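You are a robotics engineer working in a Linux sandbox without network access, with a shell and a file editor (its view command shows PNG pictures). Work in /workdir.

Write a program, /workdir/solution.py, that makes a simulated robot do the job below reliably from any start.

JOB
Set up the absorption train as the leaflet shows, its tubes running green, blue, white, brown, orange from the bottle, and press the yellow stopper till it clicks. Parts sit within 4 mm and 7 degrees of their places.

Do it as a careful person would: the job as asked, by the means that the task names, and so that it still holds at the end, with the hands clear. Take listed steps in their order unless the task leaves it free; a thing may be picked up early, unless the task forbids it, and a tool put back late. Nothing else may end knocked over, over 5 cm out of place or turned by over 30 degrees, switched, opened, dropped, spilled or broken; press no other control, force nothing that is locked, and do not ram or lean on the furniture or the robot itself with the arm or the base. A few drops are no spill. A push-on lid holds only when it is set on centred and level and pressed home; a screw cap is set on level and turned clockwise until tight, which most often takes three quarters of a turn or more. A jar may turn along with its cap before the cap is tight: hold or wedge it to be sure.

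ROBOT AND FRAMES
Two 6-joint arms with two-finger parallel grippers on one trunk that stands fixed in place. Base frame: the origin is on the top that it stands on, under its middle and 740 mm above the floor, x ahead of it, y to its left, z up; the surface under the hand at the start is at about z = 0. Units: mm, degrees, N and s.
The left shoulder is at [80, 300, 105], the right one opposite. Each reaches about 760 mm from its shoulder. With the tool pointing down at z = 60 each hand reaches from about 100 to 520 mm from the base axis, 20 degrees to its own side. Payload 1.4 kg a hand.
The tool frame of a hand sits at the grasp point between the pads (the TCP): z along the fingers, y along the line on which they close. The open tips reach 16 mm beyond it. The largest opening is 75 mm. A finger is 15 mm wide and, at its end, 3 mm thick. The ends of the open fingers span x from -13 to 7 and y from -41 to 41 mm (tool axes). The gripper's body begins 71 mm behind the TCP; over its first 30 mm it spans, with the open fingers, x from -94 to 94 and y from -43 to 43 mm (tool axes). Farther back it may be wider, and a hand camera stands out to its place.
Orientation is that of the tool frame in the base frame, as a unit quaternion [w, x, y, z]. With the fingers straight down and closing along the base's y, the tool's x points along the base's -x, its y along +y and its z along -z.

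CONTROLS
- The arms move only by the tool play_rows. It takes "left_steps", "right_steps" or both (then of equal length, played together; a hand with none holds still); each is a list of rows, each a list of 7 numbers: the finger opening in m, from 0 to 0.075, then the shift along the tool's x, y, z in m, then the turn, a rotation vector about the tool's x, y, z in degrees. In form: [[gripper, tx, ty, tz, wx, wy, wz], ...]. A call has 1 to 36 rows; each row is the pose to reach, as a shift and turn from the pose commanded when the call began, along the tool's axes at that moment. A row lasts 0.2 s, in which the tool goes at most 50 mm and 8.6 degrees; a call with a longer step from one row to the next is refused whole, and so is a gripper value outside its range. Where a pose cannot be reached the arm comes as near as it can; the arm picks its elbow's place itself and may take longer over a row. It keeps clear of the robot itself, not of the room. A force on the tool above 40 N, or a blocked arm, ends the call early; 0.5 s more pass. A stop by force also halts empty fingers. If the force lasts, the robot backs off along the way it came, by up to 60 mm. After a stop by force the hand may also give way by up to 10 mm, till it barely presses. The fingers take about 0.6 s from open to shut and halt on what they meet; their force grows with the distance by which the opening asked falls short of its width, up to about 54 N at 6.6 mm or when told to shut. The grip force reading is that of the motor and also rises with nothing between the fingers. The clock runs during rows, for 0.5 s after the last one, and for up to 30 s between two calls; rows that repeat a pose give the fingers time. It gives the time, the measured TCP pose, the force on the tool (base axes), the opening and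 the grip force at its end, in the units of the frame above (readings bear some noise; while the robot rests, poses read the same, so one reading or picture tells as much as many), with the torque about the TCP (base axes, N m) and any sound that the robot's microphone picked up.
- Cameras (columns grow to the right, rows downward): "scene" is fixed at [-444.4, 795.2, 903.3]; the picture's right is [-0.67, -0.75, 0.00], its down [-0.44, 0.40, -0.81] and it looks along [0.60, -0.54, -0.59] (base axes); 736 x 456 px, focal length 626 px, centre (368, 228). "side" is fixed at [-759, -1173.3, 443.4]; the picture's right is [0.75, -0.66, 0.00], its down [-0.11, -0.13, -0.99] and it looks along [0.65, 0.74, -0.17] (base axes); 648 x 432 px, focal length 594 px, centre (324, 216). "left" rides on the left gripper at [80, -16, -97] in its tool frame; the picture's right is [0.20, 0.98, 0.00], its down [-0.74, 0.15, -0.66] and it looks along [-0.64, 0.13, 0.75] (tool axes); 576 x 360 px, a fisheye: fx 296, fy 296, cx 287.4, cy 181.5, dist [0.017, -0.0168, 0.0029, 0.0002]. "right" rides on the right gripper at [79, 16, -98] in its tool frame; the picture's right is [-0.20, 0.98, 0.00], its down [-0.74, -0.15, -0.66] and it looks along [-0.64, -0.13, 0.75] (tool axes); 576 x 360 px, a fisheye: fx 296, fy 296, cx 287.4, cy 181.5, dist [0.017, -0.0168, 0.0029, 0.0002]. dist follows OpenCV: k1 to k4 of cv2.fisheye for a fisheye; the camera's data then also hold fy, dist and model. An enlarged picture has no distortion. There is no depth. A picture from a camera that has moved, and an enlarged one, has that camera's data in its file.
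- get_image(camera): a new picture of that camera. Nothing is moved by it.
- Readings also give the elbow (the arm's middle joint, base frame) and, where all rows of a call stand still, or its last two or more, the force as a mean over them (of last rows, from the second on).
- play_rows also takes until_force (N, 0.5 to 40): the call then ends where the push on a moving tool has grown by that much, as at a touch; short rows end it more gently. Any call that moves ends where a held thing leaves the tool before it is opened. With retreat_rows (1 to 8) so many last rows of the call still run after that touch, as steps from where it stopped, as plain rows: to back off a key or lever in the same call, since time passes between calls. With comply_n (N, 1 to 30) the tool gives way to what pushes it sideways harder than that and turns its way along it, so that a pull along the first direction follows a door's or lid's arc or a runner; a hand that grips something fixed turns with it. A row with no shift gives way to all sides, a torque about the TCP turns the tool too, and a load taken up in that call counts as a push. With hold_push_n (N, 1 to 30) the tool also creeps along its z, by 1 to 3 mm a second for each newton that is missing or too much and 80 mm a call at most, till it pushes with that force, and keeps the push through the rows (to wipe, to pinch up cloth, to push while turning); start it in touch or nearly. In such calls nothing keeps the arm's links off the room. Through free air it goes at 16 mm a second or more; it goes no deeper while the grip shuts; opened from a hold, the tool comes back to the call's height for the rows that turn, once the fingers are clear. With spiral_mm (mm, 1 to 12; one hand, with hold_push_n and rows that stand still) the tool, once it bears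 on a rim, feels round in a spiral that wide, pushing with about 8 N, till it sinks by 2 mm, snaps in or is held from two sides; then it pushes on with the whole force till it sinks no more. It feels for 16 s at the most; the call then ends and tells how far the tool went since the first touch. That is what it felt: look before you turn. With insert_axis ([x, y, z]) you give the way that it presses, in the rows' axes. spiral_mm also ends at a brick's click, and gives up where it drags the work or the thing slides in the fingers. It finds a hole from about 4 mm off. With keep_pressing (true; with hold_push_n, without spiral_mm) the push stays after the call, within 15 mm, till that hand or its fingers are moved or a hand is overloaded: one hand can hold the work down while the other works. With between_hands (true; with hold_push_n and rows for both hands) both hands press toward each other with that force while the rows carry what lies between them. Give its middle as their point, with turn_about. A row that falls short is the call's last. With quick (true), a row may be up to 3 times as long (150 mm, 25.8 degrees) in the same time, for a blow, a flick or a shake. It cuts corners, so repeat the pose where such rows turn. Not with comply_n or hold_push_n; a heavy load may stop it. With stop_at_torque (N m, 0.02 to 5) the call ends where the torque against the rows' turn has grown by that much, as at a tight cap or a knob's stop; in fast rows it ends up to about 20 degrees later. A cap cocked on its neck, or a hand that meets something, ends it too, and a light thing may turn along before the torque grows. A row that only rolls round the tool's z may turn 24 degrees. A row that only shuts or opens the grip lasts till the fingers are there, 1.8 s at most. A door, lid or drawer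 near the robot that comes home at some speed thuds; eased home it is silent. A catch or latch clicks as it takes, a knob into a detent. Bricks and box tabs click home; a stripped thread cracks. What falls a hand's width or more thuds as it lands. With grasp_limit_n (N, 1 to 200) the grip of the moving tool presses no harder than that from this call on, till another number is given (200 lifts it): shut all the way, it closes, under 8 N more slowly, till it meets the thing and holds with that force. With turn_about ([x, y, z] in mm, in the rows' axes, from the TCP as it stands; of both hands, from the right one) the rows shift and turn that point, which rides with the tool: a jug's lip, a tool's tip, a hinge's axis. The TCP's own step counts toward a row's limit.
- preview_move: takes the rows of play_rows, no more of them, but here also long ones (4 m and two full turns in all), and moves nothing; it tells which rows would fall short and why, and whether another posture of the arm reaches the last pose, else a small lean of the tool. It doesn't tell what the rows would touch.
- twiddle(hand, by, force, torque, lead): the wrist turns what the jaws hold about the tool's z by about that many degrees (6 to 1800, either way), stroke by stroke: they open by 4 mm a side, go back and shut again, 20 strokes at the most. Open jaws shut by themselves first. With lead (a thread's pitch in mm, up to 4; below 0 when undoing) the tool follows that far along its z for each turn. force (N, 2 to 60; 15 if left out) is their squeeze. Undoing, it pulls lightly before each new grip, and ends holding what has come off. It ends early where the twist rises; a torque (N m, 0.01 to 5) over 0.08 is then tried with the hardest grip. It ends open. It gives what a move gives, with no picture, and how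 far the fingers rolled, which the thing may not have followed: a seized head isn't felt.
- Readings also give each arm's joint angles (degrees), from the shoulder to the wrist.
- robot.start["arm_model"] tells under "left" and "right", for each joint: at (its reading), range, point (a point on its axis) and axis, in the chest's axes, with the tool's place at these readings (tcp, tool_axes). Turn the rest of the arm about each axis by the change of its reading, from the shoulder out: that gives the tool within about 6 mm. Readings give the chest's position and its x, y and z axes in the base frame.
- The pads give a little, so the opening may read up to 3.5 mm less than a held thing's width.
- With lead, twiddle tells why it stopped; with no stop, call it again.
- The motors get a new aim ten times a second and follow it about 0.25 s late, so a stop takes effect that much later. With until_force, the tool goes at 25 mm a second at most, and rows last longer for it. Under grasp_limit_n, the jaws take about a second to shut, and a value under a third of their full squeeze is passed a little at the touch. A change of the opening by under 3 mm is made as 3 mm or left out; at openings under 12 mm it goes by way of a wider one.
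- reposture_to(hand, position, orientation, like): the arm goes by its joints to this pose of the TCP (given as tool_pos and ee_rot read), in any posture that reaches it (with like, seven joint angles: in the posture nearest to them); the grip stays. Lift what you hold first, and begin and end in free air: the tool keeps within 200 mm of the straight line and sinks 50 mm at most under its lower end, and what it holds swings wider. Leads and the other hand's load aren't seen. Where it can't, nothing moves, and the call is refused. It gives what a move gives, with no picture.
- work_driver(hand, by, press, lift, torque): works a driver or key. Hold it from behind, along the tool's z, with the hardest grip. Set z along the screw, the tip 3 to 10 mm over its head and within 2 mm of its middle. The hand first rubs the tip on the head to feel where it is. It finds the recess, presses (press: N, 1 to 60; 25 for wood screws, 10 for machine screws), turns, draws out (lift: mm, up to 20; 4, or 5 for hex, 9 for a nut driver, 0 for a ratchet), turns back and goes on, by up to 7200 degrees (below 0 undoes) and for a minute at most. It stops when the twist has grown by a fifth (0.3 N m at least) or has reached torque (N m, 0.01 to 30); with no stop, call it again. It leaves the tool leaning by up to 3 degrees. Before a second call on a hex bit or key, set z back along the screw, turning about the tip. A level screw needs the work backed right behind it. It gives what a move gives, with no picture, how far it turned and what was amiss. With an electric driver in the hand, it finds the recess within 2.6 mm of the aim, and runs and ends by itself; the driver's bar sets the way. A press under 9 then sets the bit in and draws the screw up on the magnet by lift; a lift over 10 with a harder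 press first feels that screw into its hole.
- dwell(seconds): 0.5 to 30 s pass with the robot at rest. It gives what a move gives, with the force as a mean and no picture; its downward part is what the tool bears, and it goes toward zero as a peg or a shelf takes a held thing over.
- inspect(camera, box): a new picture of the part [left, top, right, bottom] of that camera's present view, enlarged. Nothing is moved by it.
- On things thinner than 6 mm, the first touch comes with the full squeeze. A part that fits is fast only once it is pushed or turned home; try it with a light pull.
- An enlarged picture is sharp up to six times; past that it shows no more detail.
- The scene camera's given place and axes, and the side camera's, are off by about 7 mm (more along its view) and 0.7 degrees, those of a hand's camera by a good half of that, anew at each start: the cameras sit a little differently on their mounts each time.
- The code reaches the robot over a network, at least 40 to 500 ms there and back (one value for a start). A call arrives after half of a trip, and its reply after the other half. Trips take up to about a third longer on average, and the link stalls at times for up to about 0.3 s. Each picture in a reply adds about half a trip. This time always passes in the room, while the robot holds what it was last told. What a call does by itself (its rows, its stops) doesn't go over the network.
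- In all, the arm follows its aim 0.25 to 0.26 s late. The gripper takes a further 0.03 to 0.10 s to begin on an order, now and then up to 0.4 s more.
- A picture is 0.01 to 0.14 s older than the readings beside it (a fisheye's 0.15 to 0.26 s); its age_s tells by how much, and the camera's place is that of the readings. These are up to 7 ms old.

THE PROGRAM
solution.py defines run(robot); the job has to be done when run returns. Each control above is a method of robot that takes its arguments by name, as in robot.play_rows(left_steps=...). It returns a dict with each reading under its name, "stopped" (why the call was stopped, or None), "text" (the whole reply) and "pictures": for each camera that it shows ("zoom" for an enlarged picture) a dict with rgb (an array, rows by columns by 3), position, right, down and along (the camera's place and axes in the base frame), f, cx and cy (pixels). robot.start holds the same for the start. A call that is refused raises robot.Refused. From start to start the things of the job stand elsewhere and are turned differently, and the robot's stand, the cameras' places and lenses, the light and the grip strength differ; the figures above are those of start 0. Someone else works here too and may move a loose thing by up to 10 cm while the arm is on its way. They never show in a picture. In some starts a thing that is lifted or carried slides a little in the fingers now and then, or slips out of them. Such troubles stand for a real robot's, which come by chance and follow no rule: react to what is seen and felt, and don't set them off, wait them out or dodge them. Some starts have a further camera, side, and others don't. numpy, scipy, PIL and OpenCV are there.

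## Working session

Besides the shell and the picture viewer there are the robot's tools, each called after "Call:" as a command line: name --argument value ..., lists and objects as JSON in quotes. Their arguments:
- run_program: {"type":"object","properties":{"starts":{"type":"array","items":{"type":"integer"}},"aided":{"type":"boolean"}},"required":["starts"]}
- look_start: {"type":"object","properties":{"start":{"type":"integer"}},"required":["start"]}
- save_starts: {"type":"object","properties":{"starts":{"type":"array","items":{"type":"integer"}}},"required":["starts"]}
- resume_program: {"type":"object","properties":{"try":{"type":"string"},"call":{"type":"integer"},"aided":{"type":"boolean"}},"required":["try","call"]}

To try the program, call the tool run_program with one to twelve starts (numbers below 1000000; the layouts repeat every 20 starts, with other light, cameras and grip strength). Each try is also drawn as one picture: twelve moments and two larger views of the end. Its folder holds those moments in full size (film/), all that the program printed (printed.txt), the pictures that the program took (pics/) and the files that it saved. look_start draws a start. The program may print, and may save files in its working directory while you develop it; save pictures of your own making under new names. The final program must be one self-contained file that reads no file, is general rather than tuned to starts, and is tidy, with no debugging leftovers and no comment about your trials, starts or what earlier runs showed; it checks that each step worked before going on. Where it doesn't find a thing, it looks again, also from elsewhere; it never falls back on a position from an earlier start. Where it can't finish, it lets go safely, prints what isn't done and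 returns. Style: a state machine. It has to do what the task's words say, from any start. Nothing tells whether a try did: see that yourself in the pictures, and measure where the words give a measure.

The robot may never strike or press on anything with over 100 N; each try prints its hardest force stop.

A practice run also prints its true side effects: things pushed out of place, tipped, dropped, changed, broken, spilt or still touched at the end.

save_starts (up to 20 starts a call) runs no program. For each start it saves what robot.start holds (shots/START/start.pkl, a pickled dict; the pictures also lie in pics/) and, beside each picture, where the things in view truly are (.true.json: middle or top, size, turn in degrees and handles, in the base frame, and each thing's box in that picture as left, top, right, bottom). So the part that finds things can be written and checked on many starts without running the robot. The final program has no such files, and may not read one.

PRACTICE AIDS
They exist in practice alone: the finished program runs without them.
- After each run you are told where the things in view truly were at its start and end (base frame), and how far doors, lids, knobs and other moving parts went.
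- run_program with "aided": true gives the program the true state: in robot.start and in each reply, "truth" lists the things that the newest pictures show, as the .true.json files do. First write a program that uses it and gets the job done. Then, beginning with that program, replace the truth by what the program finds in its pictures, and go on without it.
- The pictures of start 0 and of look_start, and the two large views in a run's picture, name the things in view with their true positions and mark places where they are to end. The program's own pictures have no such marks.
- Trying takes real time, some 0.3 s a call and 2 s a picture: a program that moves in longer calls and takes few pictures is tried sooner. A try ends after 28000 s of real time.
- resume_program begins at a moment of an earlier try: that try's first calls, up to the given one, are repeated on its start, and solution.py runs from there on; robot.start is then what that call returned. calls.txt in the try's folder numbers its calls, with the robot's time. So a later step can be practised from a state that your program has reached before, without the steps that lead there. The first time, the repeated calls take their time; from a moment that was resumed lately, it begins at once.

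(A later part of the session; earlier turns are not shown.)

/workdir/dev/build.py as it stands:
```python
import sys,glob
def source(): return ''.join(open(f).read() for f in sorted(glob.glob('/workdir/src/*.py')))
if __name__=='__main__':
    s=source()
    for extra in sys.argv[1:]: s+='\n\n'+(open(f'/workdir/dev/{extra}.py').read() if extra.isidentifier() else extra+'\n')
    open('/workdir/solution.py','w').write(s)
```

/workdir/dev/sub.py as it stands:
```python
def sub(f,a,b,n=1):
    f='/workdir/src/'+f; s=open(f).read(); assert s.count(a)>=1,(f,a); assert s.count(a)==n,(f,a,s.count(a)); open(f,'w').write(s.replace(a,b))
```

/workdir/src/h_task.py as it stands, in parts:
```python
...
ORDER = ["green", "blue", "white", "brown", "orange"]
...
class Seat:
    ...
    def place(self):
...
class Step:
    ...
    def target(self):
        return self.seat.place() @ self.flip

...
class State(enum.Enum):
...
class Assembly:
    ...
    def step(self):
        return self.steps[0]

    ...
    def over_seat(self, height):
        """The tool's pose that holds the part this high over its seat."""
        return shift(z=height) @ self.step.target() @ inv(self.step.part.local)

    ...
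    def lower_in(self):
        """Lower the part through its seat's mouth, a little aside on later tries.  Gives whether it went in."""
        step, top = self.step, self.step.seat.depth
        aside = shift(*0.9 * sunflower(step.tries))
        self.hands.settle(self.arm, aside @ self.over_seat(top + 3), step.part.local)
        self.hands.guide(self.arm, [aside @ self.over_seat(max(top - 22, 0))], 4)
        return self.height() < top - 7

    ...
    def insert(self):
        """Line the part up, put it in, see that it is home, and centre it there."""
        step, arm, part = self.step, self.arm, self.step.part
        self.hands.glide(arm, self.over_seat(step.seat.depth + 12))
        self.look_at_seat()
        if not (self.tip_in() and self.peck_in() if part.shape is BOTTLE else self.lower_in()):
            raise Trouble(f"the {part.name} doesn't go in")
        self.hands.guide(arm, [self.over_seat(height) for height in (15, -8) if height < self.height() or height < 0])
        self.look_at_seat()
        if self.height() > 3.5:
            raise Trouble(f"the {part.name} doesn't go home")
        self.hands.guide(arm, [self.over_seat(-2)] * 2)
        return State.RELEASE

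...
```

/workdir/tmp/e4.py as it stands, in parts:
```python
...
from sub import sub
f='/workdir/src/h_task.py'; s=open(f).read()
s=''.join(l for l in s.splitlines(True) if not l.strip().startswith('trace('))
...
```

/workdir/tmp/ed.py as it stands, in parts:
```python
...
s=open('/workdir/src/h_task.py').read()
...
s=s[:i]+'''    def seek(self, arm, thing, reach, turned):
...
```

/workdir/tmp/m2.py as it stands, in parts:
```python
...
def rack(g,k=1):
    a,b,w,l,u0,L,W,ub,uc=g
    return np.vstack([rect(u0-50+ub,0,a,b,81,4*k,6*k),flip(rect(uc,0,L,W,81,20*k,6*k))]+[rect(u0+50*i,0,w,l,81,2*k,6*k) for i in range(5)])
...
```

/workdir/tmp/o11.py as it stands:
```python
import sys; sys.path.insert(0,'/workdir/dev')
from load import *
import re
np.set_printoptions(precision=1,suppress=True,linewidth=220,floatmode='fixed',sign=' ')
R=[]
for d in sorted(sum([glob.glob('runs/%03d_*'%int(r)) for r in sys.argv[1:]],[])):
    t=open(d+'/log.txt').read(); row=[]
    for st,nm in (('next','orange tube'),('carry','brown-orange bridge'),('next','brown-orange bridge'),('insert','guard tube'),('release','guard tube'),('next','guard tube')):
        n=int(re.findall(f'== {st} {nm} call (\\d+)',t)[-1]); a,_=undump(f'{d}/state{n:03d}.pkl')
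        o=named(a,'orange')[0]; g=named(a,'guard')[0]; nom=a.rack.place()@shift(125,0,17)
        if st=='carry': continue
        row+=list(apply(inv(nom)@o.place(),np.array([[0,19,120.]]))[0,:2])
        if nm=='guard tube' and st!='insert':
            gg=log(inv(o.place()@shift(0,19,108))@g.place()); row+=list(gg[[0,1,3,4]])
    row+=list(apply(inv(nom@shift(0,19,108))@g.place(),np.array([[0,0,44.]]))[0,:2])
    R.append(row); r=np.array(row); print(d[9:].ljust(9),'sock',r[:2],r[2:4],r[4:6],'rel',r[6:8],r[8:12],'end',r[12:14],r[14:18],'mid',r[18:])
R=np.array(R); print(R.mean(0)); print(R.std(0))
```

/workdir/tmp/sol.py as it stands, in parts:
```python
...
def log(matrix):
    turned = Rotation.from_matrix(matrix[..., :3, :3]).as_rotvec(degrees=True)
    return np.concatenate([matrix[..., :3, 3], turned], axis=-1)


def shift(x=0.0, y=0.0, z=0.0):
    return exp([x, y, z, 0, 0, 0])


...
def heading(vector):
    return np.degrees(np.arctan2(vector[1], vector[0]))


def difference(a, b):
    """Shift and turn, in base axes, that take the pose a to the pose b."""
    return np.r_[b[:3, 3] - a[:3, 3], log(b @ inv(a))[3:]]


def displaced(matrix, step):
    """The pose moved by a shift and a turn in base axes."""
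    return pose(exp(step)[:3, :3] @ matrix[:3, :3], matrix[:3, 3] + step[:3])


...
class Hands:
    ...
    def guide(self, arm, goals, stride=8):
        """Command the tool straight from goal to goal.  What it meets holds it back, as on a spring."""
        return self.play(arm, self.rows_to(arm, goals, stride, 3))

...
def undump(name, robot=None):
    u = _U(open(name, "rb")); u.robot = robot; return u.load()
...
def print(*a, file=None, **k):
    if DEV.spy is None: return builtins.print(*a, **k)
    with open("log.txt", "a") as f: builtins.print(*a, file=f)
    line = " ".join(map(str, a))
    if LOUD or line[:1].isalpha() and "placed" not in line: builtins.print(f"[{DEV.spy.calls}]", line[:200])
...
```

Call:
run_program --starts '[119,116,112,107,122,117]'

```text
start 119: the program ran to its end; ended at 742 s after 515 calls; force stops 0; side effects: none; picture: runs/057_start119/film.png
truly, at the start (base frame, mm): absorption rack middle [297.0, 73.0, 41.0], turned -89.0 degrees; two-necked bottle middle [270.0, 395.0, 64.0], turned -91.0 degrees; green absorption tube middle [391.0, 348.0, 63.0], turned -91.0 degrees; blue absorption tube middle [392.0, 486.0, 63.0], turned -91.0 degrees; white absorption tube middle [390.0, 302.0, 63.0], turned -91.0 degrees; brown absorption tube middle [392.0, 440.0, 63.0], turned -91.0 degrees; orange absorption tube middle [391.0, 394.0, 63.0], turned -91.0 degrees; glass bridge middle [265.0, -178.0, 30.0], turned -89.0 degrees; glass bridge middle [266.0, -294.0, 30.0], turned -89.0 degrees; glass bridge middle [325.0, -177.0, 30.0], turned -89.0 degrees; glass bridge middle [326.0, -293.0, 30.0], turned -89.0 degrees; glass bridge middle [385.0, -176.0, 30.0], turned -89.0 degrees; guard tube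 middle [446.0, -284.0, 49.0], turned -89.0 degrees; dropping funnel middle [445.0, -184.0, 57.0], turned -89.0 degrees; funnel stopper middle [386.0, -292.0, 21.0], turned 91.0 degrees; bridge tray middle [350.0, -235.0, 9.0], turned -89.0 degrees
truly, at the end (base frame, mm): absorption rack middle [297.0, 73.0, 41.0], turned -89.0 degrees; two-necked bottle middle [294.0, 198.0, 77.0], turned -89.0 degrees; green absorption tube middle [295.0, 148.0, 76.0], turned -89.0 degrees; blue absorption tube middle [296.0, 98.0, 76.0], turned -89.0 degrees; white absorption tube middle [297.0, 48.0, 76.0], turned -88.0 degrees; brown absorption tube middle [298.0, -1.0, 76.0], turned -89.0 degrees; orange absorption tube middle [300.0, -51.0, 76.0], turned -89.0 degrees; glass bridge middle [275.0, 173.0, 150.0], turned -90.0 degrees; glass bridge middle [314.0, 124.0, 151.0], turned -88.0 degrees; glass bridge middle [278.0, 73.0, 150.0], turned -88.0 degrees; glass bridge middle [318.0, 25.0, 150.0], turned -89.0 degrees; glass bridge middle [280.0, -26.0, 150.0], turned -88.0 degrees; guard tube middle [320.0, -49.0, 169.0], turned -90.0 degrees; dropping funnel middle [313.0, 198.0, 177.0], turned -89.0 degrees; funnel stopper middle [313.0, 198.0, 233.0], turned 92.0 degrees; absorption tube tray middle [340.0, 395.0, 27.0], turned -91.0 degrees
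[307] insert: the bottle-green bridge doesn't go in
[508] PRESS {'heard': 'snap'}
[515] real 105.383161239

start 116: the program ran to its end; ended at 854 s after 548 calls; force stops 0; side effects: none; picture: runs/057_start116/film.png
truly, at the start (base frame, mm): absorption rack middle [301.0, 172.0, 41.0], turned -92.0 degrees; two-necked bottle middle [262.0, 483.0, 64.0], turned -91.0 degrees; green absorption tube middle [382.0, 434.0, 63.0], turned -91.0 degrees; blue absorption tube middle [385.0, 572.0, 63.0], turned -91.0 degrees; white absorption tube middle [381.0, 388.0, 63.0], turned -91.0 degrees; brown absorption tube middle [384.0, 526.0, 63.0], turned -91.0 degrees; orange absorption tube middle [383.0, 480.0, 63.0], turned -91.0 degrees; glass bridge middle [270.0, -102.0, 30.0], turned -90.0 degrees; glass bridge middle [270.0, -218.0, 30.0], turned -90.0 degrees; glass bridge middle [330.0, -102.0, 30.0], turned -90.0 degrees; glass bridge middle [330.0, -218.0, 30.0], turned -90.0 degrees; glass bridge middle [390.0, -102.0, 30.0], turned -90.0 degrees; guard tube middle [450.0, -210.0, 49.0], turned -90.0 degrees; dropping funnel middle [450.0, -110.0, 57.0], turned -90.0 degrees; funnel stopper middle [390.0, -218.0, 21.0], turned 90.0 degrees; bridge tray middle [355.0, -160.0, 9.0], turned -90.0 degrees
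truly, at the end (base frame, mm): absorption rack middle [301.0, 172.0, 41.0], turned -92.0 degrees; two-necked bottle middle [306.0, 297.0, 77.0], turned -92.0 degrees; green absorption tube middle [304.0, 247.0, 76.0], turned -92.0 degrees; blue absorption tube middle [302.0, 197.0, 76.0], turned -92.0 degrees; white absorption tube middle [301.0, 147.0, 76.0], turned -92.0 degrees; brown absorption tube middle [298.0, 97.0, 76.0], turned -92.0 degrees; orange absorption tube middle [297.0, 48.0, 76.0], turned -92.0 degrees; glass bridge middle [286.0, 273.0, 150.0], turned -93.0 degrees; glass bridge middle [321.0, 222.0, 151.0], turned -93.0 degrees; glass bridge middle [281.0, 174.0, 150.0], turned -91.0 degrees; glass bridge middle [318.0, 123.0, 150.0], turned -93.0 degrees; glass bridge middle [278.0, 73.0, 150.0], turned -90.0 degrees; guard tube middle [317.0, 48.0, 169.0], turned -94.0 degrees; dropping funnel middle [325.0, 296.0, 177.0], turned -95.0 degrees; funnel stopper middle [325.0, 296.0, 233.0], turned 87.0 degrees; absorption tube tray middle [332.0, 481.0, 27.0], turned -91.0 degrees
[141] insert: the blue tube doesn't go home
[309] insert: the white-brown bridge doesn't go in
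[541] PRESS {'heard': 'snap'}
[548] real 113.0593017

start 112: the program ran to its end; ended at 736 s after 516 calls; force stops 0; side effects: none; picture: runs/057_start112/film.png
truly, at the start (base frame, mm): absorption rack middle [306.0, 105.0, 41.0], turned -90.0 degrees; two-necked bottle middle [289.0, 435.0, 64.0], turned -89.0 degrees; green absorption tube middle [411.0, 391.0, 63.0], turned -89.0 degrees; blue absorption tube middle [409.0, 529.0, 63.0], turned -89.0 degrees; white absorption tube middle [412.0, 345.0, 63.0], turned -89.0 degrees; brown absorption tube middle [409.0, 483.0, 63.0], turned -89.0 degrees; orange absorption tube middle [410.0, 437.0, 63.0], turned -89.0 degrees; glass bridge middle [270.0, -152.0, 30.0], turned -90.0 degrees; glass bridge middle [270.0, -268.0, 30.0], turned -90.0 degrees; glass bridge middle [330.0, -152.0, 30.0], turned -90.0 degrees; glass bridge middle [330.0, -268.0, 30.0], turned -90.0 degrees; glass bridge middle [390.0, -152.0, 30.0], turned -90.0 degrees; guard tube middle [450.0, -260.0, 49.0], turned -90.0 degrees; dropping funnel middle [450.0, -160.0, 57.0], turned -90.0 degrees; funnel stopper middle [390.0, -268.0, 21.0], turned 90.0 degrees; bridge tray middle [355.0, -210.0, 9.0], turned -90.0 degrees
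truly, at the end (base frame, mm): absorption rack middle [306.0, 105.0, 41.0], turned -90.0 degrees; two-necked bottle middle [308.0, 231.0, 77.0], turned -90.0 degrees; green absorption tube middle [307.0, 180.0, 76.0], turned -90.0 degrees; blue absorption tube middle [306.0, 130.0, 76.0], turned -90.0 degrees; white absorption tube middle [306.0, 80.0, 76.0], turned -91.0 degrees; brown absorption tube middle [306.0, 30.0, 76.0], turned -91.0 degrees; orange absorption tube middle [306.0, -20.0, 76.0], turned -90.0 degrees; glass bridge middle [288.0, 206.0, 150.0], turned -92.0 degrees; glass bridge middle [324.0, 156.0, 151.0], turned -91.0 degrees; glass bridge middle [287.0, 106.0, 150.0], turned -88.0 degrees; glass bridge middle [325.0, 55.0, 150.0], turned -91.0 degrees; glass bridge middle [287.0, 6.0, 150.0], turned -89.0 degrees; guard tube middle [326.0, -18.0, 169.0], turned -89.0 degrees; dropping funnel middle [327.0, 230.0, 177.0], turned -90.0 degrees; funnel stopper middle [327.0, 230.0, 233.0], turned 93.0 degrees; absorption tube tray middle [359.0, 436.0, 27.0], turned -89.0 degrees
[509] PRESS {'heard': 'snap'}
[516] real 106.891905746

start 107: the program ran to its end; ended at 845 s after 528 calls; force stops 0; side effects: none; picture: runs/057_start107/film.png
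truly, at the start (base frame, mm): absorption rack middle [268.0, 158.0, 41.0], turned -96.0 degrees; two-necked bottle middle [222.0, 478.0, 64.0], turned -92.0 degrees; green absorption tube middle [342.0, 429.0, 63.0], turned -92.0 degrees; blue absorption tube middle [345.0, 566.0, 63.0], turned -92.0 degrees; white absorption tube middle [340.0, 383.0, 63.0], turned -92.0 degrees; brown absorption tube middle [344.0, 520.0, 63.0], turned -92.0 degrees; orange absorption tube middle [343.0, 474.0, 63.0], turned -92.0 degrees; glass bridge middle [220.0, -102.0, 30.0], turned -90.0 degrees; glass bridge middle [220.0, -218.0, 30.0], turned -90.0 degrees; glass bridge middle [280.0, -102.0, 30.0], turned -90.0 degrees; glass bridge middle [280.0, -218.0, 30.0], turned -90.0 degrees; glass bridge middle [340.0, -102.0, 30.0], turned -90.0 degrees; guard tube middle [400.0, -210.0, 49.0], turned -90.0 degrees; dropping funnel middle [400.0, -110.0, 57.0], turned -90.0 degrees; funnel stopper middle [340.0, -218.0, 21.0], turned 90.0 degrees; bridge tray middle [305.0, -160.0, 9.0], turned -90.0 degrees
truly, at the end (base frame, mm): absorption rack middle [268.0, 158.0, 41.0], turned -96.0 degrees; two-necked bottle middle [281.0, 282.0, 77.0], turned -96.0 degrees; green absorption tube middle [275.0, 233.0, 76.0], turned -96.0 degrees; blue absorption tube middle [270.0, 183.0, 76.0], turned -96.0 degrees; white absorption tube middle [265.0, 133.0, 76.0], turned -96.0 degrees; brown absorption tube middle [260.0, 84.0, 76.0], turned -96.0 degrees; orange absorption tube middle [255.0, 34.0, 76.0], turned -96.0 degrees; glass bridge middle [259.0, 260.0, 150.0], turned -98.0 degrees; glass bridge middle [290.0, 206.0, 151.0], turned -96.0 degrees; glass bridge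 middle [247.0, 161.0, 150.0], turned -95.0 degrees; glass bridge middle [282.0, 107.0, 150.0], turned -95.0 degrees; glass bridge middle [239.0, 61.0, 151.0], turned -96.0 degrees; guard tube middle [275.0, 34.0, 169.0], turned -96.0 degrees; dropping funnel middle [301.0, 280.0, 177.0], turned -98.0 degrees; funnel stopper middle [301.0, 280.0, 233.0], turned 84.0 degrees; absorption tube tray middle [292.0, 476.0, 27.0], turned -92.0 degrees
[521] PRESS {'heard': 'snap'}
[528] real 107.513792384

start 122: the program ran to its end; ended at 789 s after 513 calls; force stops 0; side effects: none; picture: runs/057_start122/film.png
truly, at the start (base frame, mm): absorption rack middle [298.0, 64.0, 41.0], turned -92.0 degrees; two-necked bottle middle [281.0, 399.0, 64.0], turned -93.0 degrees; green absorption tube middle [400.0, 348.0, 63.0], turned -93.0 degrees; blue absorption tube middle [407.0, 485.0, 63.0], turned -93.0 degrees; white absorption tube middle [398.0, 302.0, 63.0], turned -93.0 degrees; brown absorption tube middle [405.0, 439.0, 63.0], turned -93.0 degrees; orange absorption tube middle [402.0, 393.0, 63.0], turned -93.0 degrees; glass bridge middle [270.0, -202.0, 30.0], turned -90.0 degrees; glass bridge middle [270.0, -318.0, 30.0], turned -90.0 degrees; glass bridge middle [330.0, -202.0, 30.0], turned -90.0 degrees; glass bridge middle [330.0, -318.0, 30.0], turned -90.0 degrees; glass bridge middle [390.0, -202.0, 30.0], turned -90.0 degrees; guard tube middle [450.0, -310.0, 49.0], turned -90.0 degrees; dropping funnel middle [450.0, -210.0, 57.0], turned -90.0 degrees; funnel stopper middle [390.0, -318.0, 21.0], turned 90.0 degrees; bridge tray middle [355.0, -260.0, 9.0], turned -90.0 degrees
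truly, at the end (base frame, mm): absorption rack middle [298.0, 64.0, 41.0], turned -92.0 degrees; two-necked bottle middle [302.0, 189.0, 77.0], turned -92.0 degrees; green absorption tube middle [300.0, 139.0, 76.0], turned -92.0 degrees; blue absorption tube middle [299.0, 89.0, 76.0], turned -92.0 degrees; white absorption tube middle [298.0, 39.0, 76.0], turned -92.0 degrees; brown absorption tube middle [296.0, -11.0, 76.0], turned -92.0 degrees; orange absorption tube middle [295.0, -61.0, 76.0], turned -92.0 degrees; glass bridge middle [282.0, 164.0, 150.0], turned -92.0 degrees; glass bridge middle [319.0, 113.0, 150.0], turned 89.0 degrees; glass bridge middle [280.0, 65.0, 151.0], turned -92.0 degrees; glass bridge middle [317.0, 14.0, 150.0], turned -92.0 degrees; glass bridge middle [276.0, -34.0, 151.0], turned -93.0 degrees; guard tube middle [313.0, -59.0, 169.0], turned -91.0 degrees; dropping funnel middle [322.0, 188.0, 177.0], turned -94.0 degrees; funnel stopper middle [322.0, 188.0, 233.0], turned 87.0 degrees; absorption tube tray middle [351.0, 396.0, 27.0], turned -93.0 degrees
[506] PRESS {'heard': 'snap'}
[513] real 106.410310265

start 117: the program ran to its end; ended at 925 s after 556 calls; force stops 0; side effects: none; picture: runs/057_start117/film.png
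truly, at the start (base frame, mm): absorption rack middle [264.0, 3.0, 41.0], turned -86.0 degrees; two-necked bottle middle [216.0, 336.0, 64.0], turned -93.0 degrees; green absorption tube middle [335.0, 283.0, 63.0], turned -92.0 degrees; blue absorption tube middle [342.0, 422.0, 63.0], turned -93.0 degrees; white absorption tube middle [333.0, 237.0, 63.0], turned -93.0 degrees; brown absorption tube middle [340.0, 376.0, 63.0], turned -93.0 degrees; orange absorption tube middle [338.0, 331.0, 63.0], turned -93.0 degrees; glass bridge middle [220.0, -252.0, 30.0], turned -90.0 degrees; glass bridge middle [220.0, -368.0, 30.0], turned -90.0 degrees; glass bridge middle [280.0, -252.0, 30.0], turned -90.0 degrees; glass bridge middle [280.0, -368.0, 30.0], turned -90.0 degrees; glass bridge middle [340.0, -252.0, 30.0], turned -90.0 degrees; guard tube middle [400.0, -360.0, 49.0], turned -90.0 degrees; dropping funnel middle [400.0, -260.0, 57.0], turned -90.0 degrees; funnel stopper middle [340.0, -368.0, 21.0], turned 90.0 degrees; absorption tube tray middle [286.0, 333.0, 27.0], turned -93.0 degrees
truly, at the end (base frame, mm): absorption rack middle [264.0, 3.0, 41.0], turned -86.0 degrees; two-necked bottle middle [255.0, 128.0, 77.0], turned -86.0 degrees; green absorption tube middle [259.0, 78.0, 76.0], turned -86.0 degrees; blue absorption tube middle [262.0, 29.0, 76.0], turned -86.0 degrees; white absorption tube middle [266.0, -21.0, 76.0], turned -86.0 degrees; brown absorption tube middle [270.0, -71.0, 76.0], turned -86.0 degrees; orange absorption tube middle [274.0, -121.0, 76.0], turned -86.0 degrees; glass bridge middle [238.0, 102.0, 150.0], turned -86.0 degrees; glass bridge middle [280.0, 56.0, 150.0], turned 94.0 degrees; glass bridge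 middle [245.0, 4.0, 150.0], turned -84.0 degrees; glass bridge middle [288.0, -44.0, 150.0], turned 94.0 degrees; glass bridge middle [253.0, -97.0, 151.0], turned -85.0 degrees; guard tube middle [294.0, -119.0, 169.0], turned -84.0 degrees; dropping funnel middle [274.0, 129.0, 177.0], turned -83.0 degrees; funnel stopper middle [274.0, 129.0, 233.0], turned 90.0 degrees; absorption tube tray middle [287.0, 333.0, 27.0], turned -93.0 degrees
[145] LIFT {'stopped': 'stopped in row 5 (left hand): the held thing left the tool; the commanded pose is now the measured one'}
[145] lift: the white tube isn't in the hand
[162] LIFT {'stopped': 'stopped in row 6 (left hand): the held thing left the tool; the commanded pose is now the measured one'}
[162] lift: the white tube isn't in the hand
[232] insert: the brown tube doesn't go home
[549] PRESS {'heard': 'snap'}
[556] real 99.867975928
```

```bash
cd /workdir && python3 tmp/o11.py 57; for f in 057_start119 057_start116 056_start103 056_start114 055_start91; do echo $f; grep -B14 "bridge doesn't go in" runs/$f/log.txt | cut -c1-125 | grep -v "n=1 "; done
```

```text
start107  sock [-0.7 18.9] [-0.9 19.1] [-0.9 19.0] rel [-1.0 18.9] [ 0.3  1.0  0.6  0.4] end [-1.0 19.0] [-0.3 -0.0  1.5  0.4] mid [-1.2 -1.3]
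start112  sock [-1.5 17.5] [-1.3 17.4] [-1.1 17.4] rel [-1.1 17.4] [-0.1  0.6  0.5  0.5] end [-1.0 17.5] [-0.3  0.6  0.6  0.2] mid [-1.7 -2.1]
start116  sock [-0.8 17.5] [-0.9 17.3] [-0.7 17.3] rel [-0.7 17.3] [-0.6  0.7  0.4  0.6] end [-0.7 17.4] [-0.4  0.6  0.7  0.1] mid [-1.3 -2.2]
start117  sock [-0.4 19.2] [  0.1  19.2] [-0.0 19.2] rel [-0.3 19.2] [ 0.0  0.7  0.7  0.7] end [-0.3 19.2] [-0.2  0.1  0.6  0.0] mid [-0.7 -0.0]
start119  sock [-0.8 19.1] [-0.9 18.9] [-1.0 18.9] rel [-1.1 18.9] [ 0.2  0.5  0.4  0.4] end [-1.0 18.9] [-0.1  1.0  0.2 -0.2] mid [-1.6  0.7]
start122  sock [-1.2 17.3] [-1.3 17.6] [-1.4 17.6] rel [-1.4 17.6] [ 0.6  0.5  0.5  0.4] end [-1.4 17.6] [-0.0  0.1 -0.7 -0.3] mid [-2.2 -1.2]
[-0.9 18.2 -0.9 18.2 -0.9 18.2 -0.9 18.2  0.1  0.7  0.5  0.5 -0.9 18.3 -0.2  0.4  0.5  0.0 -1.4 -1.0]
[ 0.4  0.8  0.5  0.8  0.4  0.8  0.3  0.8  0.3  0.2  0.1  0.1  0.3  0.8  0.1  0.4  0.6  0.3  0.5  1.0]
057_start119
    [301] r bottle 0.83 d=[-1.1 -0.3 -0.  -0.2  0.5 -0. ]
    [301] r green tube 0.81 d=[ 0.1  0.2  0.2  0.  -0.3  0.3]
    [301] r bottle-green bridge 0.79 d=[-0.1  0.1  0.   0.1  0.  -0. ]
== insert bottle-green bridge call 301 t=439.8
  (302) r n=3 at [263.3 169.3 190.7] lag [ 0.1 -1.2 -6.5 -1.   0.4 -0. ] F [ 0.  -1.  -1.4] w 11.2 g 49.1   
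    [304] r rack 0.85 d=[ 0.6 -0.4  0.  -0.1 -0.1 -0. ]
    [304] r bottle 0.80 d=[-0.4 -0.1 -0.2 -0.   0.2 -0. ]
    [304] r green tube 0.80 d=[ 0.1 -0.   0.   0.  -0.1  0.1]
    [304] r bottle-green bridge 0.78 d=[-0.  0. -0.  0. -0. -0.]
  (305) r n=3 at [262.7 170.  184.3] lag [-0.6 -0.6 -4.7 -1.   0.1 -0.1] F [1.4 1.9 1.6] w 11.2 g 48.7   
  (306) r n=3 at [263.1 169.6 182.4] lag [-0.7 -0.5 -5.5 -0.8  0.1 -0.1] F [1.6 2.9 1. ] w 11.2 g 48.8   
  (307) r n=4 at [263.6 169.7 175. ] lag [-0.3 -0.4  2.1  0.1 -0.4 -0.2] F [1.9 2.3 2.8] w 11.2 g 48.9   
  lower_in False 7.4
insert: the bottle-green bridge doesn't go in
057_start116
    [302] r brown tube 0.78 d=[-0.  -0.2  0.1 -0.  -0.   0. ]
    [302] r white-brown bridge 0.75 d=[-0.2  0.  -0.   0.1  0.1  0.1]
== insert white-brown bridge call 302 t=483.1
  (303) r n=3 at [309.5 111.3 191.6] lag [-0.9 -1.4 -2.  -0.3  0.2 -0. ] F [-2.9 -4.1 -3.7] w 11.2 g 47.9   
    [305] r rack 0.96 d=[-0.1 -0.   0.2  0.   0.   0. ]
    [305] r white tube 0.73 d=[ 0.1  0.1  0.  -0.   0.  -0. ]
    [305] r brown tube 0.79 d=[-0.  -0.  -0.1  0.   0.   0. ]
    [305] r white-brown bridge 0.77 d=[ 0.1  0.   0.   0.  -0.  -0. ]
  (306) r n=3 at [310.5 111.  180.3] lag [-0.6 -2.1 -5.7 -1.1  0.5 -0.3] F [1.3 1.  1.2] w 11.2 g 49.2   
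  (307) r n=3 at [309.9 112.9 182.9] lag [-1.4 -0.8 -5.7 -1.1  0.7 -0. ] F [ 1.9  0.6 -0.4] w 11.2 g 48.5   
  (308) r n=3 at [310.8 112.6 183.8] lag [-1.  -0.4 -5.7 -1.2  0.7 -0.1] F [ 0.  -0.1 -0.7] w 11.2 g 48.6   
  (309) r n=4 at [309.1 113.2 174.7] lag [-2.6  0.5 -0.1 -0.1  0.2  0.1] F [1.7 0.7 0.8] w 11.2 g 50.0   
  lower_in False 5.4
insert: the white-brown bridge doesn't go in
056_start103
    [297] r bottle-green bridge 0.79 d=[ 0.   0.1  0.   0.2 -0.  -0.1]
== insert bottle-green bridge call 297 t=474.9
  (298) r n=3 at [256.1 160.4 191.9] lag [-0.1 -1.1  1.5 -0.1 -0.2  0.1] F [0.3 0.5 1. ] w 11.0 g 54.4   
    [300] r rack 0.79 d=[ 0.1 -0.3  0.3 -0.1 -0.  -0. ]
    [300] r bottle 0.82 d=[-0.3 -0.  -0.  -0.   0.1 -0. ]
    [300] r green tube 0.81 d=[ 0.   0.1 -0.   0.  -0.1  0. ]
    [300] r bottle-green bridge 0.80 d=[ 0.1  0.   0.   0.  -0.1 -0. ]
  (301) r n=3 at [256.4 161.3 177.6] lag [ 0.  -0.4 -3.7 -0.8 -0.1  0.1] F [2.  1.7 0.5] w 11.0 g 54.3   
  (302) r n=3 at [256.4 160.8 181.5] lag [ 0.2 -0.6 -3.3 -0.8 -0.  -0.1] F [0.9 2.5 0.8] w 11.0 g 53.4   
  (303) r n=3 at [256.5 160.8 181.2] lag [ 0.5 -0.5 -4.5 -1.   0.1 -0.2] F [1.2 0.4 0.6] w 11.3 g 53.8   
  (304) r n=3 at [255.8 161.  182.1] lag [ 0.2 -0.3 -4.7 -0.8  0.2  0. ] F [ 1.   0.  -0.4] w 11.0 g 54.4   
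  (305) r n=4 at [256.2 161.6 174.7] lag [ 0.5  0.2  2.4  0.2 -0.3 -0. ] F [1.  2.4 1.7] w 11.0 g 54.4   
  lower_in False 6.9
insert: the bottle-green bridge doesn't go in
056_start114
    [242] r blue tube 0.73 d=[-0.3  0.2 -0.2  0.   0.1  0. ]
    [242] r green-blue bridge 0.79 d=[ 0.1  0.1  0.   0.1 -0.  -0.1]
== insert green-blue bridge call 242 t=411.9
  (243) r n=3 at [339.5 127.3 188.8] lag [ 1.  -0.5 -5.  -0.8  0.1 -0.1] F [1.8 0.3 0.2] w 11.1 g 49.2   
    [245] r rack 0.97 d=[-0.5 -0.1  0.5 -0.   0.1 -0.1]
    [245] r green tube 0.79 d=[-0.1 -0.2 -0.1 -0.1  0.   0. ]
    [245] r blue tube 0.74 d=[-0.3  0.1 -0.1  0.   0.   0. ]
    [245] r green-blue bridge 0.78 d=[-0.1 -0.  -0.  -0.   0.1 -0. ]
  (246) r n=3 at [338.5 127.  182.5] lag [ 0.4 -0.7 -5.3 -1.   0.1 -0.1] F [-0.3  0.6  0.7] w 11.1 g 48.9   
  (247) r n=3 at [337.8 127.5 183. ] lag [-0.6 -0.2 -5.9 -1.   0.2 -0. ] F [-3.2 -4.1 -3.9] w 11.2 g 50.0   
  (248) r n=3 at [338.7 127.1 183.4] lag [-0.3 -0.2 -6.4 -0.8  0.4 -0.1] F [-0.7  0.7 -0.4] w 11.2 g 49.7   
  (249) r n=4 at [339.1 127.1 175.6] lag [ 0.1 -0.3  0.2 -0.1 -0.4  0.1] F [1.4 1.3 1.2] w 11.1 g 49.3   
  lower_in False 6.4
insert: the green-blue bridge doesn't go in
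055_start91
== insert bottle-green bridge call 318 t=566.3
  (319) r n=3 at [229.1 258.4 189. ] lag [-1.  -1.9 -0.4 -0.3 -0.1 -0.4] F [-0.4 -1.7 -1.1] w 11.1 g 41.8   
    [321] r rack 0.91 d=[-0.4 -0.3 -0.2 -0.1  0.1  0. ]
    [321] r bottle 0.57 d=[-0.2 -0.   0.  -0.   0.  -0.1]
    [321] r green tube 0.57 d=[ 0.   0.   0.1 -0.1  0.   0.1]
    [321] r bottle-green bridge 0.78 d=[ 0.  0.  0.  0. -0. -0.]
  (322) r n=3 at [229.2 260.1 182.9] lag [-1.  -0.7  1.5 -0.3  0.2 -0.3] F [0.7 0.6 0.8] w 11.4 g 42.0   
  (323) r n=3 at [229.2 260.  179. ] lag [-1.1 -0.2 -1.5 -0.5  0.4 -0.3] F [0.6 0.5 0.8] w 11.4 g 42.2   
  (324) r n=3 at [229.5 260.2 178.1] lag [-0.8  0.6 -4.1 -0.5  0.2 -0.1] F [2.6 5.1 1.2] w 11.4 g 42.2   
  (325) r n=3 at [230.  259.1 177.4] lag [-0.1  0.2 -7.  -0.8  0.3  0.1] F [-0.1  0.2  0.2] w 11.4 g 42.5   
  (326) r n=3 at [227.4 258.9 180.8] lag [-2.2 -0.1 -6.3 -0.8  0.1  0. ] F [4.3 7.  2.7] w 11.1 g 41.5   
  (327) r n=4 at [229.3 258.9 171.8] lag [-1.6 -0.2 -1.  -0.3 -0.   0.1] F [0.7 1.5 0.4] w 11.1 g 41.6   
  lower_in False 5.3
insert: the bottle-green bridge doesn't go in
```

```bash
cd /workdir && cat > tmp/o12.py <<'E'
import sys; sys.path.insert(0,'/workdir/dev')
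from load import *
import re
np.set_printoptions(precision=2,suppress=True,linewidth=220,floatmode='fixed',sign=' ')
for run in sys.argv[1:]:
  for nm in ORDER:
    R=[]
    for d in sorted(glob.glob('runs/%03d_*'%int(run))):
        t=open(d+'/log.txt').read(); row=[]
        for st in ('release','next'):
            n=int(re.findall(f'== {st} {nm} tube call (\\d+)',t)[-1]); a,_=undump(f'{d}/state{n:03d}.pkl')
            v=log(inv(a.step.target())@a.step.part.place()@shift(z=50)); row+=list(v[[0,1,3,4]])
        n=int(re.findall(f'== next guard tube call (\\d+)',t)[-1]); b,_=undump(f'{d}/state{n:03d}.pkl')
        o=[x for x in b.world.things if x.name==nm+' tube'][0]
        row+=list(log(inv(a.step.seat.local)@o.local@shift(z=50))[[0,1,3,4]])
        row+=[heading((inv(a.step.target())@a.step.part.place()@a.step.grasp)[:3,2])]
        R.append(row)
    R=np.array(R); m=R.mean(0); s=R.std(0); print(run,nm.ljust(6),'held',m[:4],'free',m[4:8],'end',m[8:12],'sd',s[8:12],'az %.0f'%m[12])
E
python3 tmp/o12.py 56 57; awk '/== insert orange/,/== next orange/' runs/057_start112/log.txt | cut -c1-130 | tail -16
```

```text
  (233) l n=7 at [279.7 -16.8 134.1] lag [-2.1  1.5  4.3  0.   0.4 -0.1] F [ 1.3 -1.1  2.6] w 20.0 g 43.4   
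  (234) l n=1 at [279.6 -16.8 134. ] lag [-2.2  1.5  4.2  0.   0.5 -0.1] F [ 0.4 -1.3  3.2] w 20.0 g 43.9   
    [235] l rack 0.78 d=[ 0.3 -0.3 -0.3 -0.1 -0.1  0.1]
    [235] l orange tube 0.80 d=[-0.4 -0.1  0.  -0.   0.2  0.3]
  (236) l n=2 at [279.4 -16.8 134.3] lag [-2.4  1.5 -1.6  0.3  0.4 -0. ] F [-0.6  1.4 -1.7] w 20.0 g 43.9   
  insert State.RELEASE 0.7
== release orange tube call 236 t=343.8
  (237) l n=1 at [279.3 -16.2 134.4] lag [-0.9  0.8 -2.   0.5  0.4  0.1] F [ 0.6 -1.5  0.4] w 20.0 g 43.3   
  (238) l n=3 at [279.2 -16.2 134.3] lag [-1.   0.8 -2.1  0.6  0.4  0. ] F [-0.6 -0.2 -0.6] w 36.9 g 0.0   
  (239) l n=5 at [278.8 -16.2 169.3] lag [-0.3  0.1 -0.9 -0.2 -0.1 -0.1] F [-0.9  0.7 -0.8] w 36.9 g 0.2   
== check orange tube call 239 t=347.6
  (240) l n=1 at [278.9 -16.  169.8] lag [-0.3  0.3 -0.4 -0.2 -0.1 -0.1] F [-0.2 -0.1 -1.1] w 36.9 g 0.2   
    [241] l rack 0.65 d=[-0.1 -0.1  0.2  0.1  0.1 -0. ]
    [241] l orange tube 0.73 d=[ 0.8  0.5  0.3  1.  -1.1  0. ]
  orange tube placed [ 0.6 -0.8  0.3 -1.1 -1.   0. ]
== next orange tube call 241 t=348.4Traceback (most recent call last):
  File "/workdir/tmp/o12.py", line 12, in <module>
    v=log(inv(a.step.target())@a.step.part.place()@shift(z=50)); row+=list(v[[0,1,3,4]])
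              ~~~~~~~~~~~~~^^
  File "/workdir/tmp/sol.py", line 1192, in target
    return self.seat.place() @ self.flip
           ~~~~~~~~~~~~~~~~~~^~~~~~~~~~~
ValueError: matmul: Input operand 1 does not have enough dimensions (has 0, gufunc core with signature (n?,k),(k,m?)->(n?,m?) requires 1)
```

```bash
cd /workdir && python3 - <<'E'
s=open('tmp/o12.py').read()
s=s.replace("v=log(inv(a.step.target())@a.step.part.place()@shift(z=50))","keep=a if st=='release' else keep; v=log(inv(a.rack.place()@keep.step.seat.local)@[x for x in a.world.things if x.name==nm+' tube'][0].place()@shift(z=50))")
s=s.replace("        n=int(re.findall(f'== next guard","        a=keep\n        n=int(re.findall(f'== next guard")
open('tmp/o12.py','w').write(s)
E
python3 tmp/o12.py 56 57
```

```text
56 green  held [-0.09  0.17  0.53 -0.45] free [-0.11 -0.10  0.44 -0.20] end [ 0.05  0.12  0.36 -0.32] sd [ 0.15  0.18  0.60  0.32] az 63
56 blue   held [-0.38 -0.05  0.30 -0.42] free [-0.15  0.02  0.19 -0.75] end [-0.17  0.11 -0.10 -0.62] sd [ 0.10  0.10  0.43  0.34] az 77
56 white  held [-0.57 -0.18  0.35 -0.23] free [-0.22 -0.25  0.27 -0.07] end [-0.13  0.05  0.03 -0.33] sd [ 0.12  0.17  0.34  0.23] az 36
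56 brown  held [-0.31 -0.00  0.12 -0.57] free [-0.12  0.02 -0.05 -0.83] end [-0.29  0.22 -0.41 -0.68] sd [ 0.12  0.12  0.39  0.25] az 73
56 orange held [-0.42 -0.03  0.43 -0.46] free [-0.24 -0.18  0.14 -0.47] end [-0.20 -0.03  0.51 -0.55] sd [ 0.06  0.19  0.40  0.26] az 52
57 green  held [ 0.04 -0.01  0.68 -0.38] free [-0.10 -0.36  0.68 -0.29] end [-0.02  0.03  0.68 -0.51] sd [ 0.11  0.17  0.47  0.28] az 71
57 blue   held [-0.10 -0.11  0.37 -0.37] free [-0.11 -0.03  0.21 -0.64] end [-0.26 -0.02  0.17 -0.54] sd [ 0.10  0.22  0.72  0.30] az 79
57 white  held [-0.47  0.06  0.45 -0.40] free [-0.20 -0.16  0.12 -0.41] end [-0.13  0.01 -0.14 -0.70] sd [ 0.15  0.10  0.37  0.32] az 48
57 brown  held [-0.24 -0.18  0.24 -0.56] free [-0.12 -0.12  0.01 -0.74] end [-0.25  0.22 -0.42 -0.79] sd [ 0.09  0.08  0.43  0.28] az 72
57 orange held [-0.64 -0.46  0.37 -0.33] free [-0.18 -0.28  0.40 -0.60] end [-0.18 -0.08  0.54 -0.60] sd [ 0.09  0.17  0.59  0.22] az 57
```

```bash
cd /workdir && python3 - <<'E'
import sys; sys.path.insert(0,'dev')
from sub import sub
sub('h_task.py','''        self.hands.guide(arm, [self.over_seat(-2)] * 2)
        return State.RELEASE''','''        miss = difference(arm.place(), self.over_seat(0)).clip(-1.5, 1.5)
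        self.hands.guide(arm, [displaced(self.over_seat(-2), miss)] * 2)    # beyond it, for the joints' friction
        return State.RELEASE''')
sub('h_task.py','self.over_seat(max(top - 22, 0))','self.over_seat(max(top - 22, -3))')
E
awk 'length>120' src/*.py; python3 dev/build.py tail
```

```text
(no output)
```

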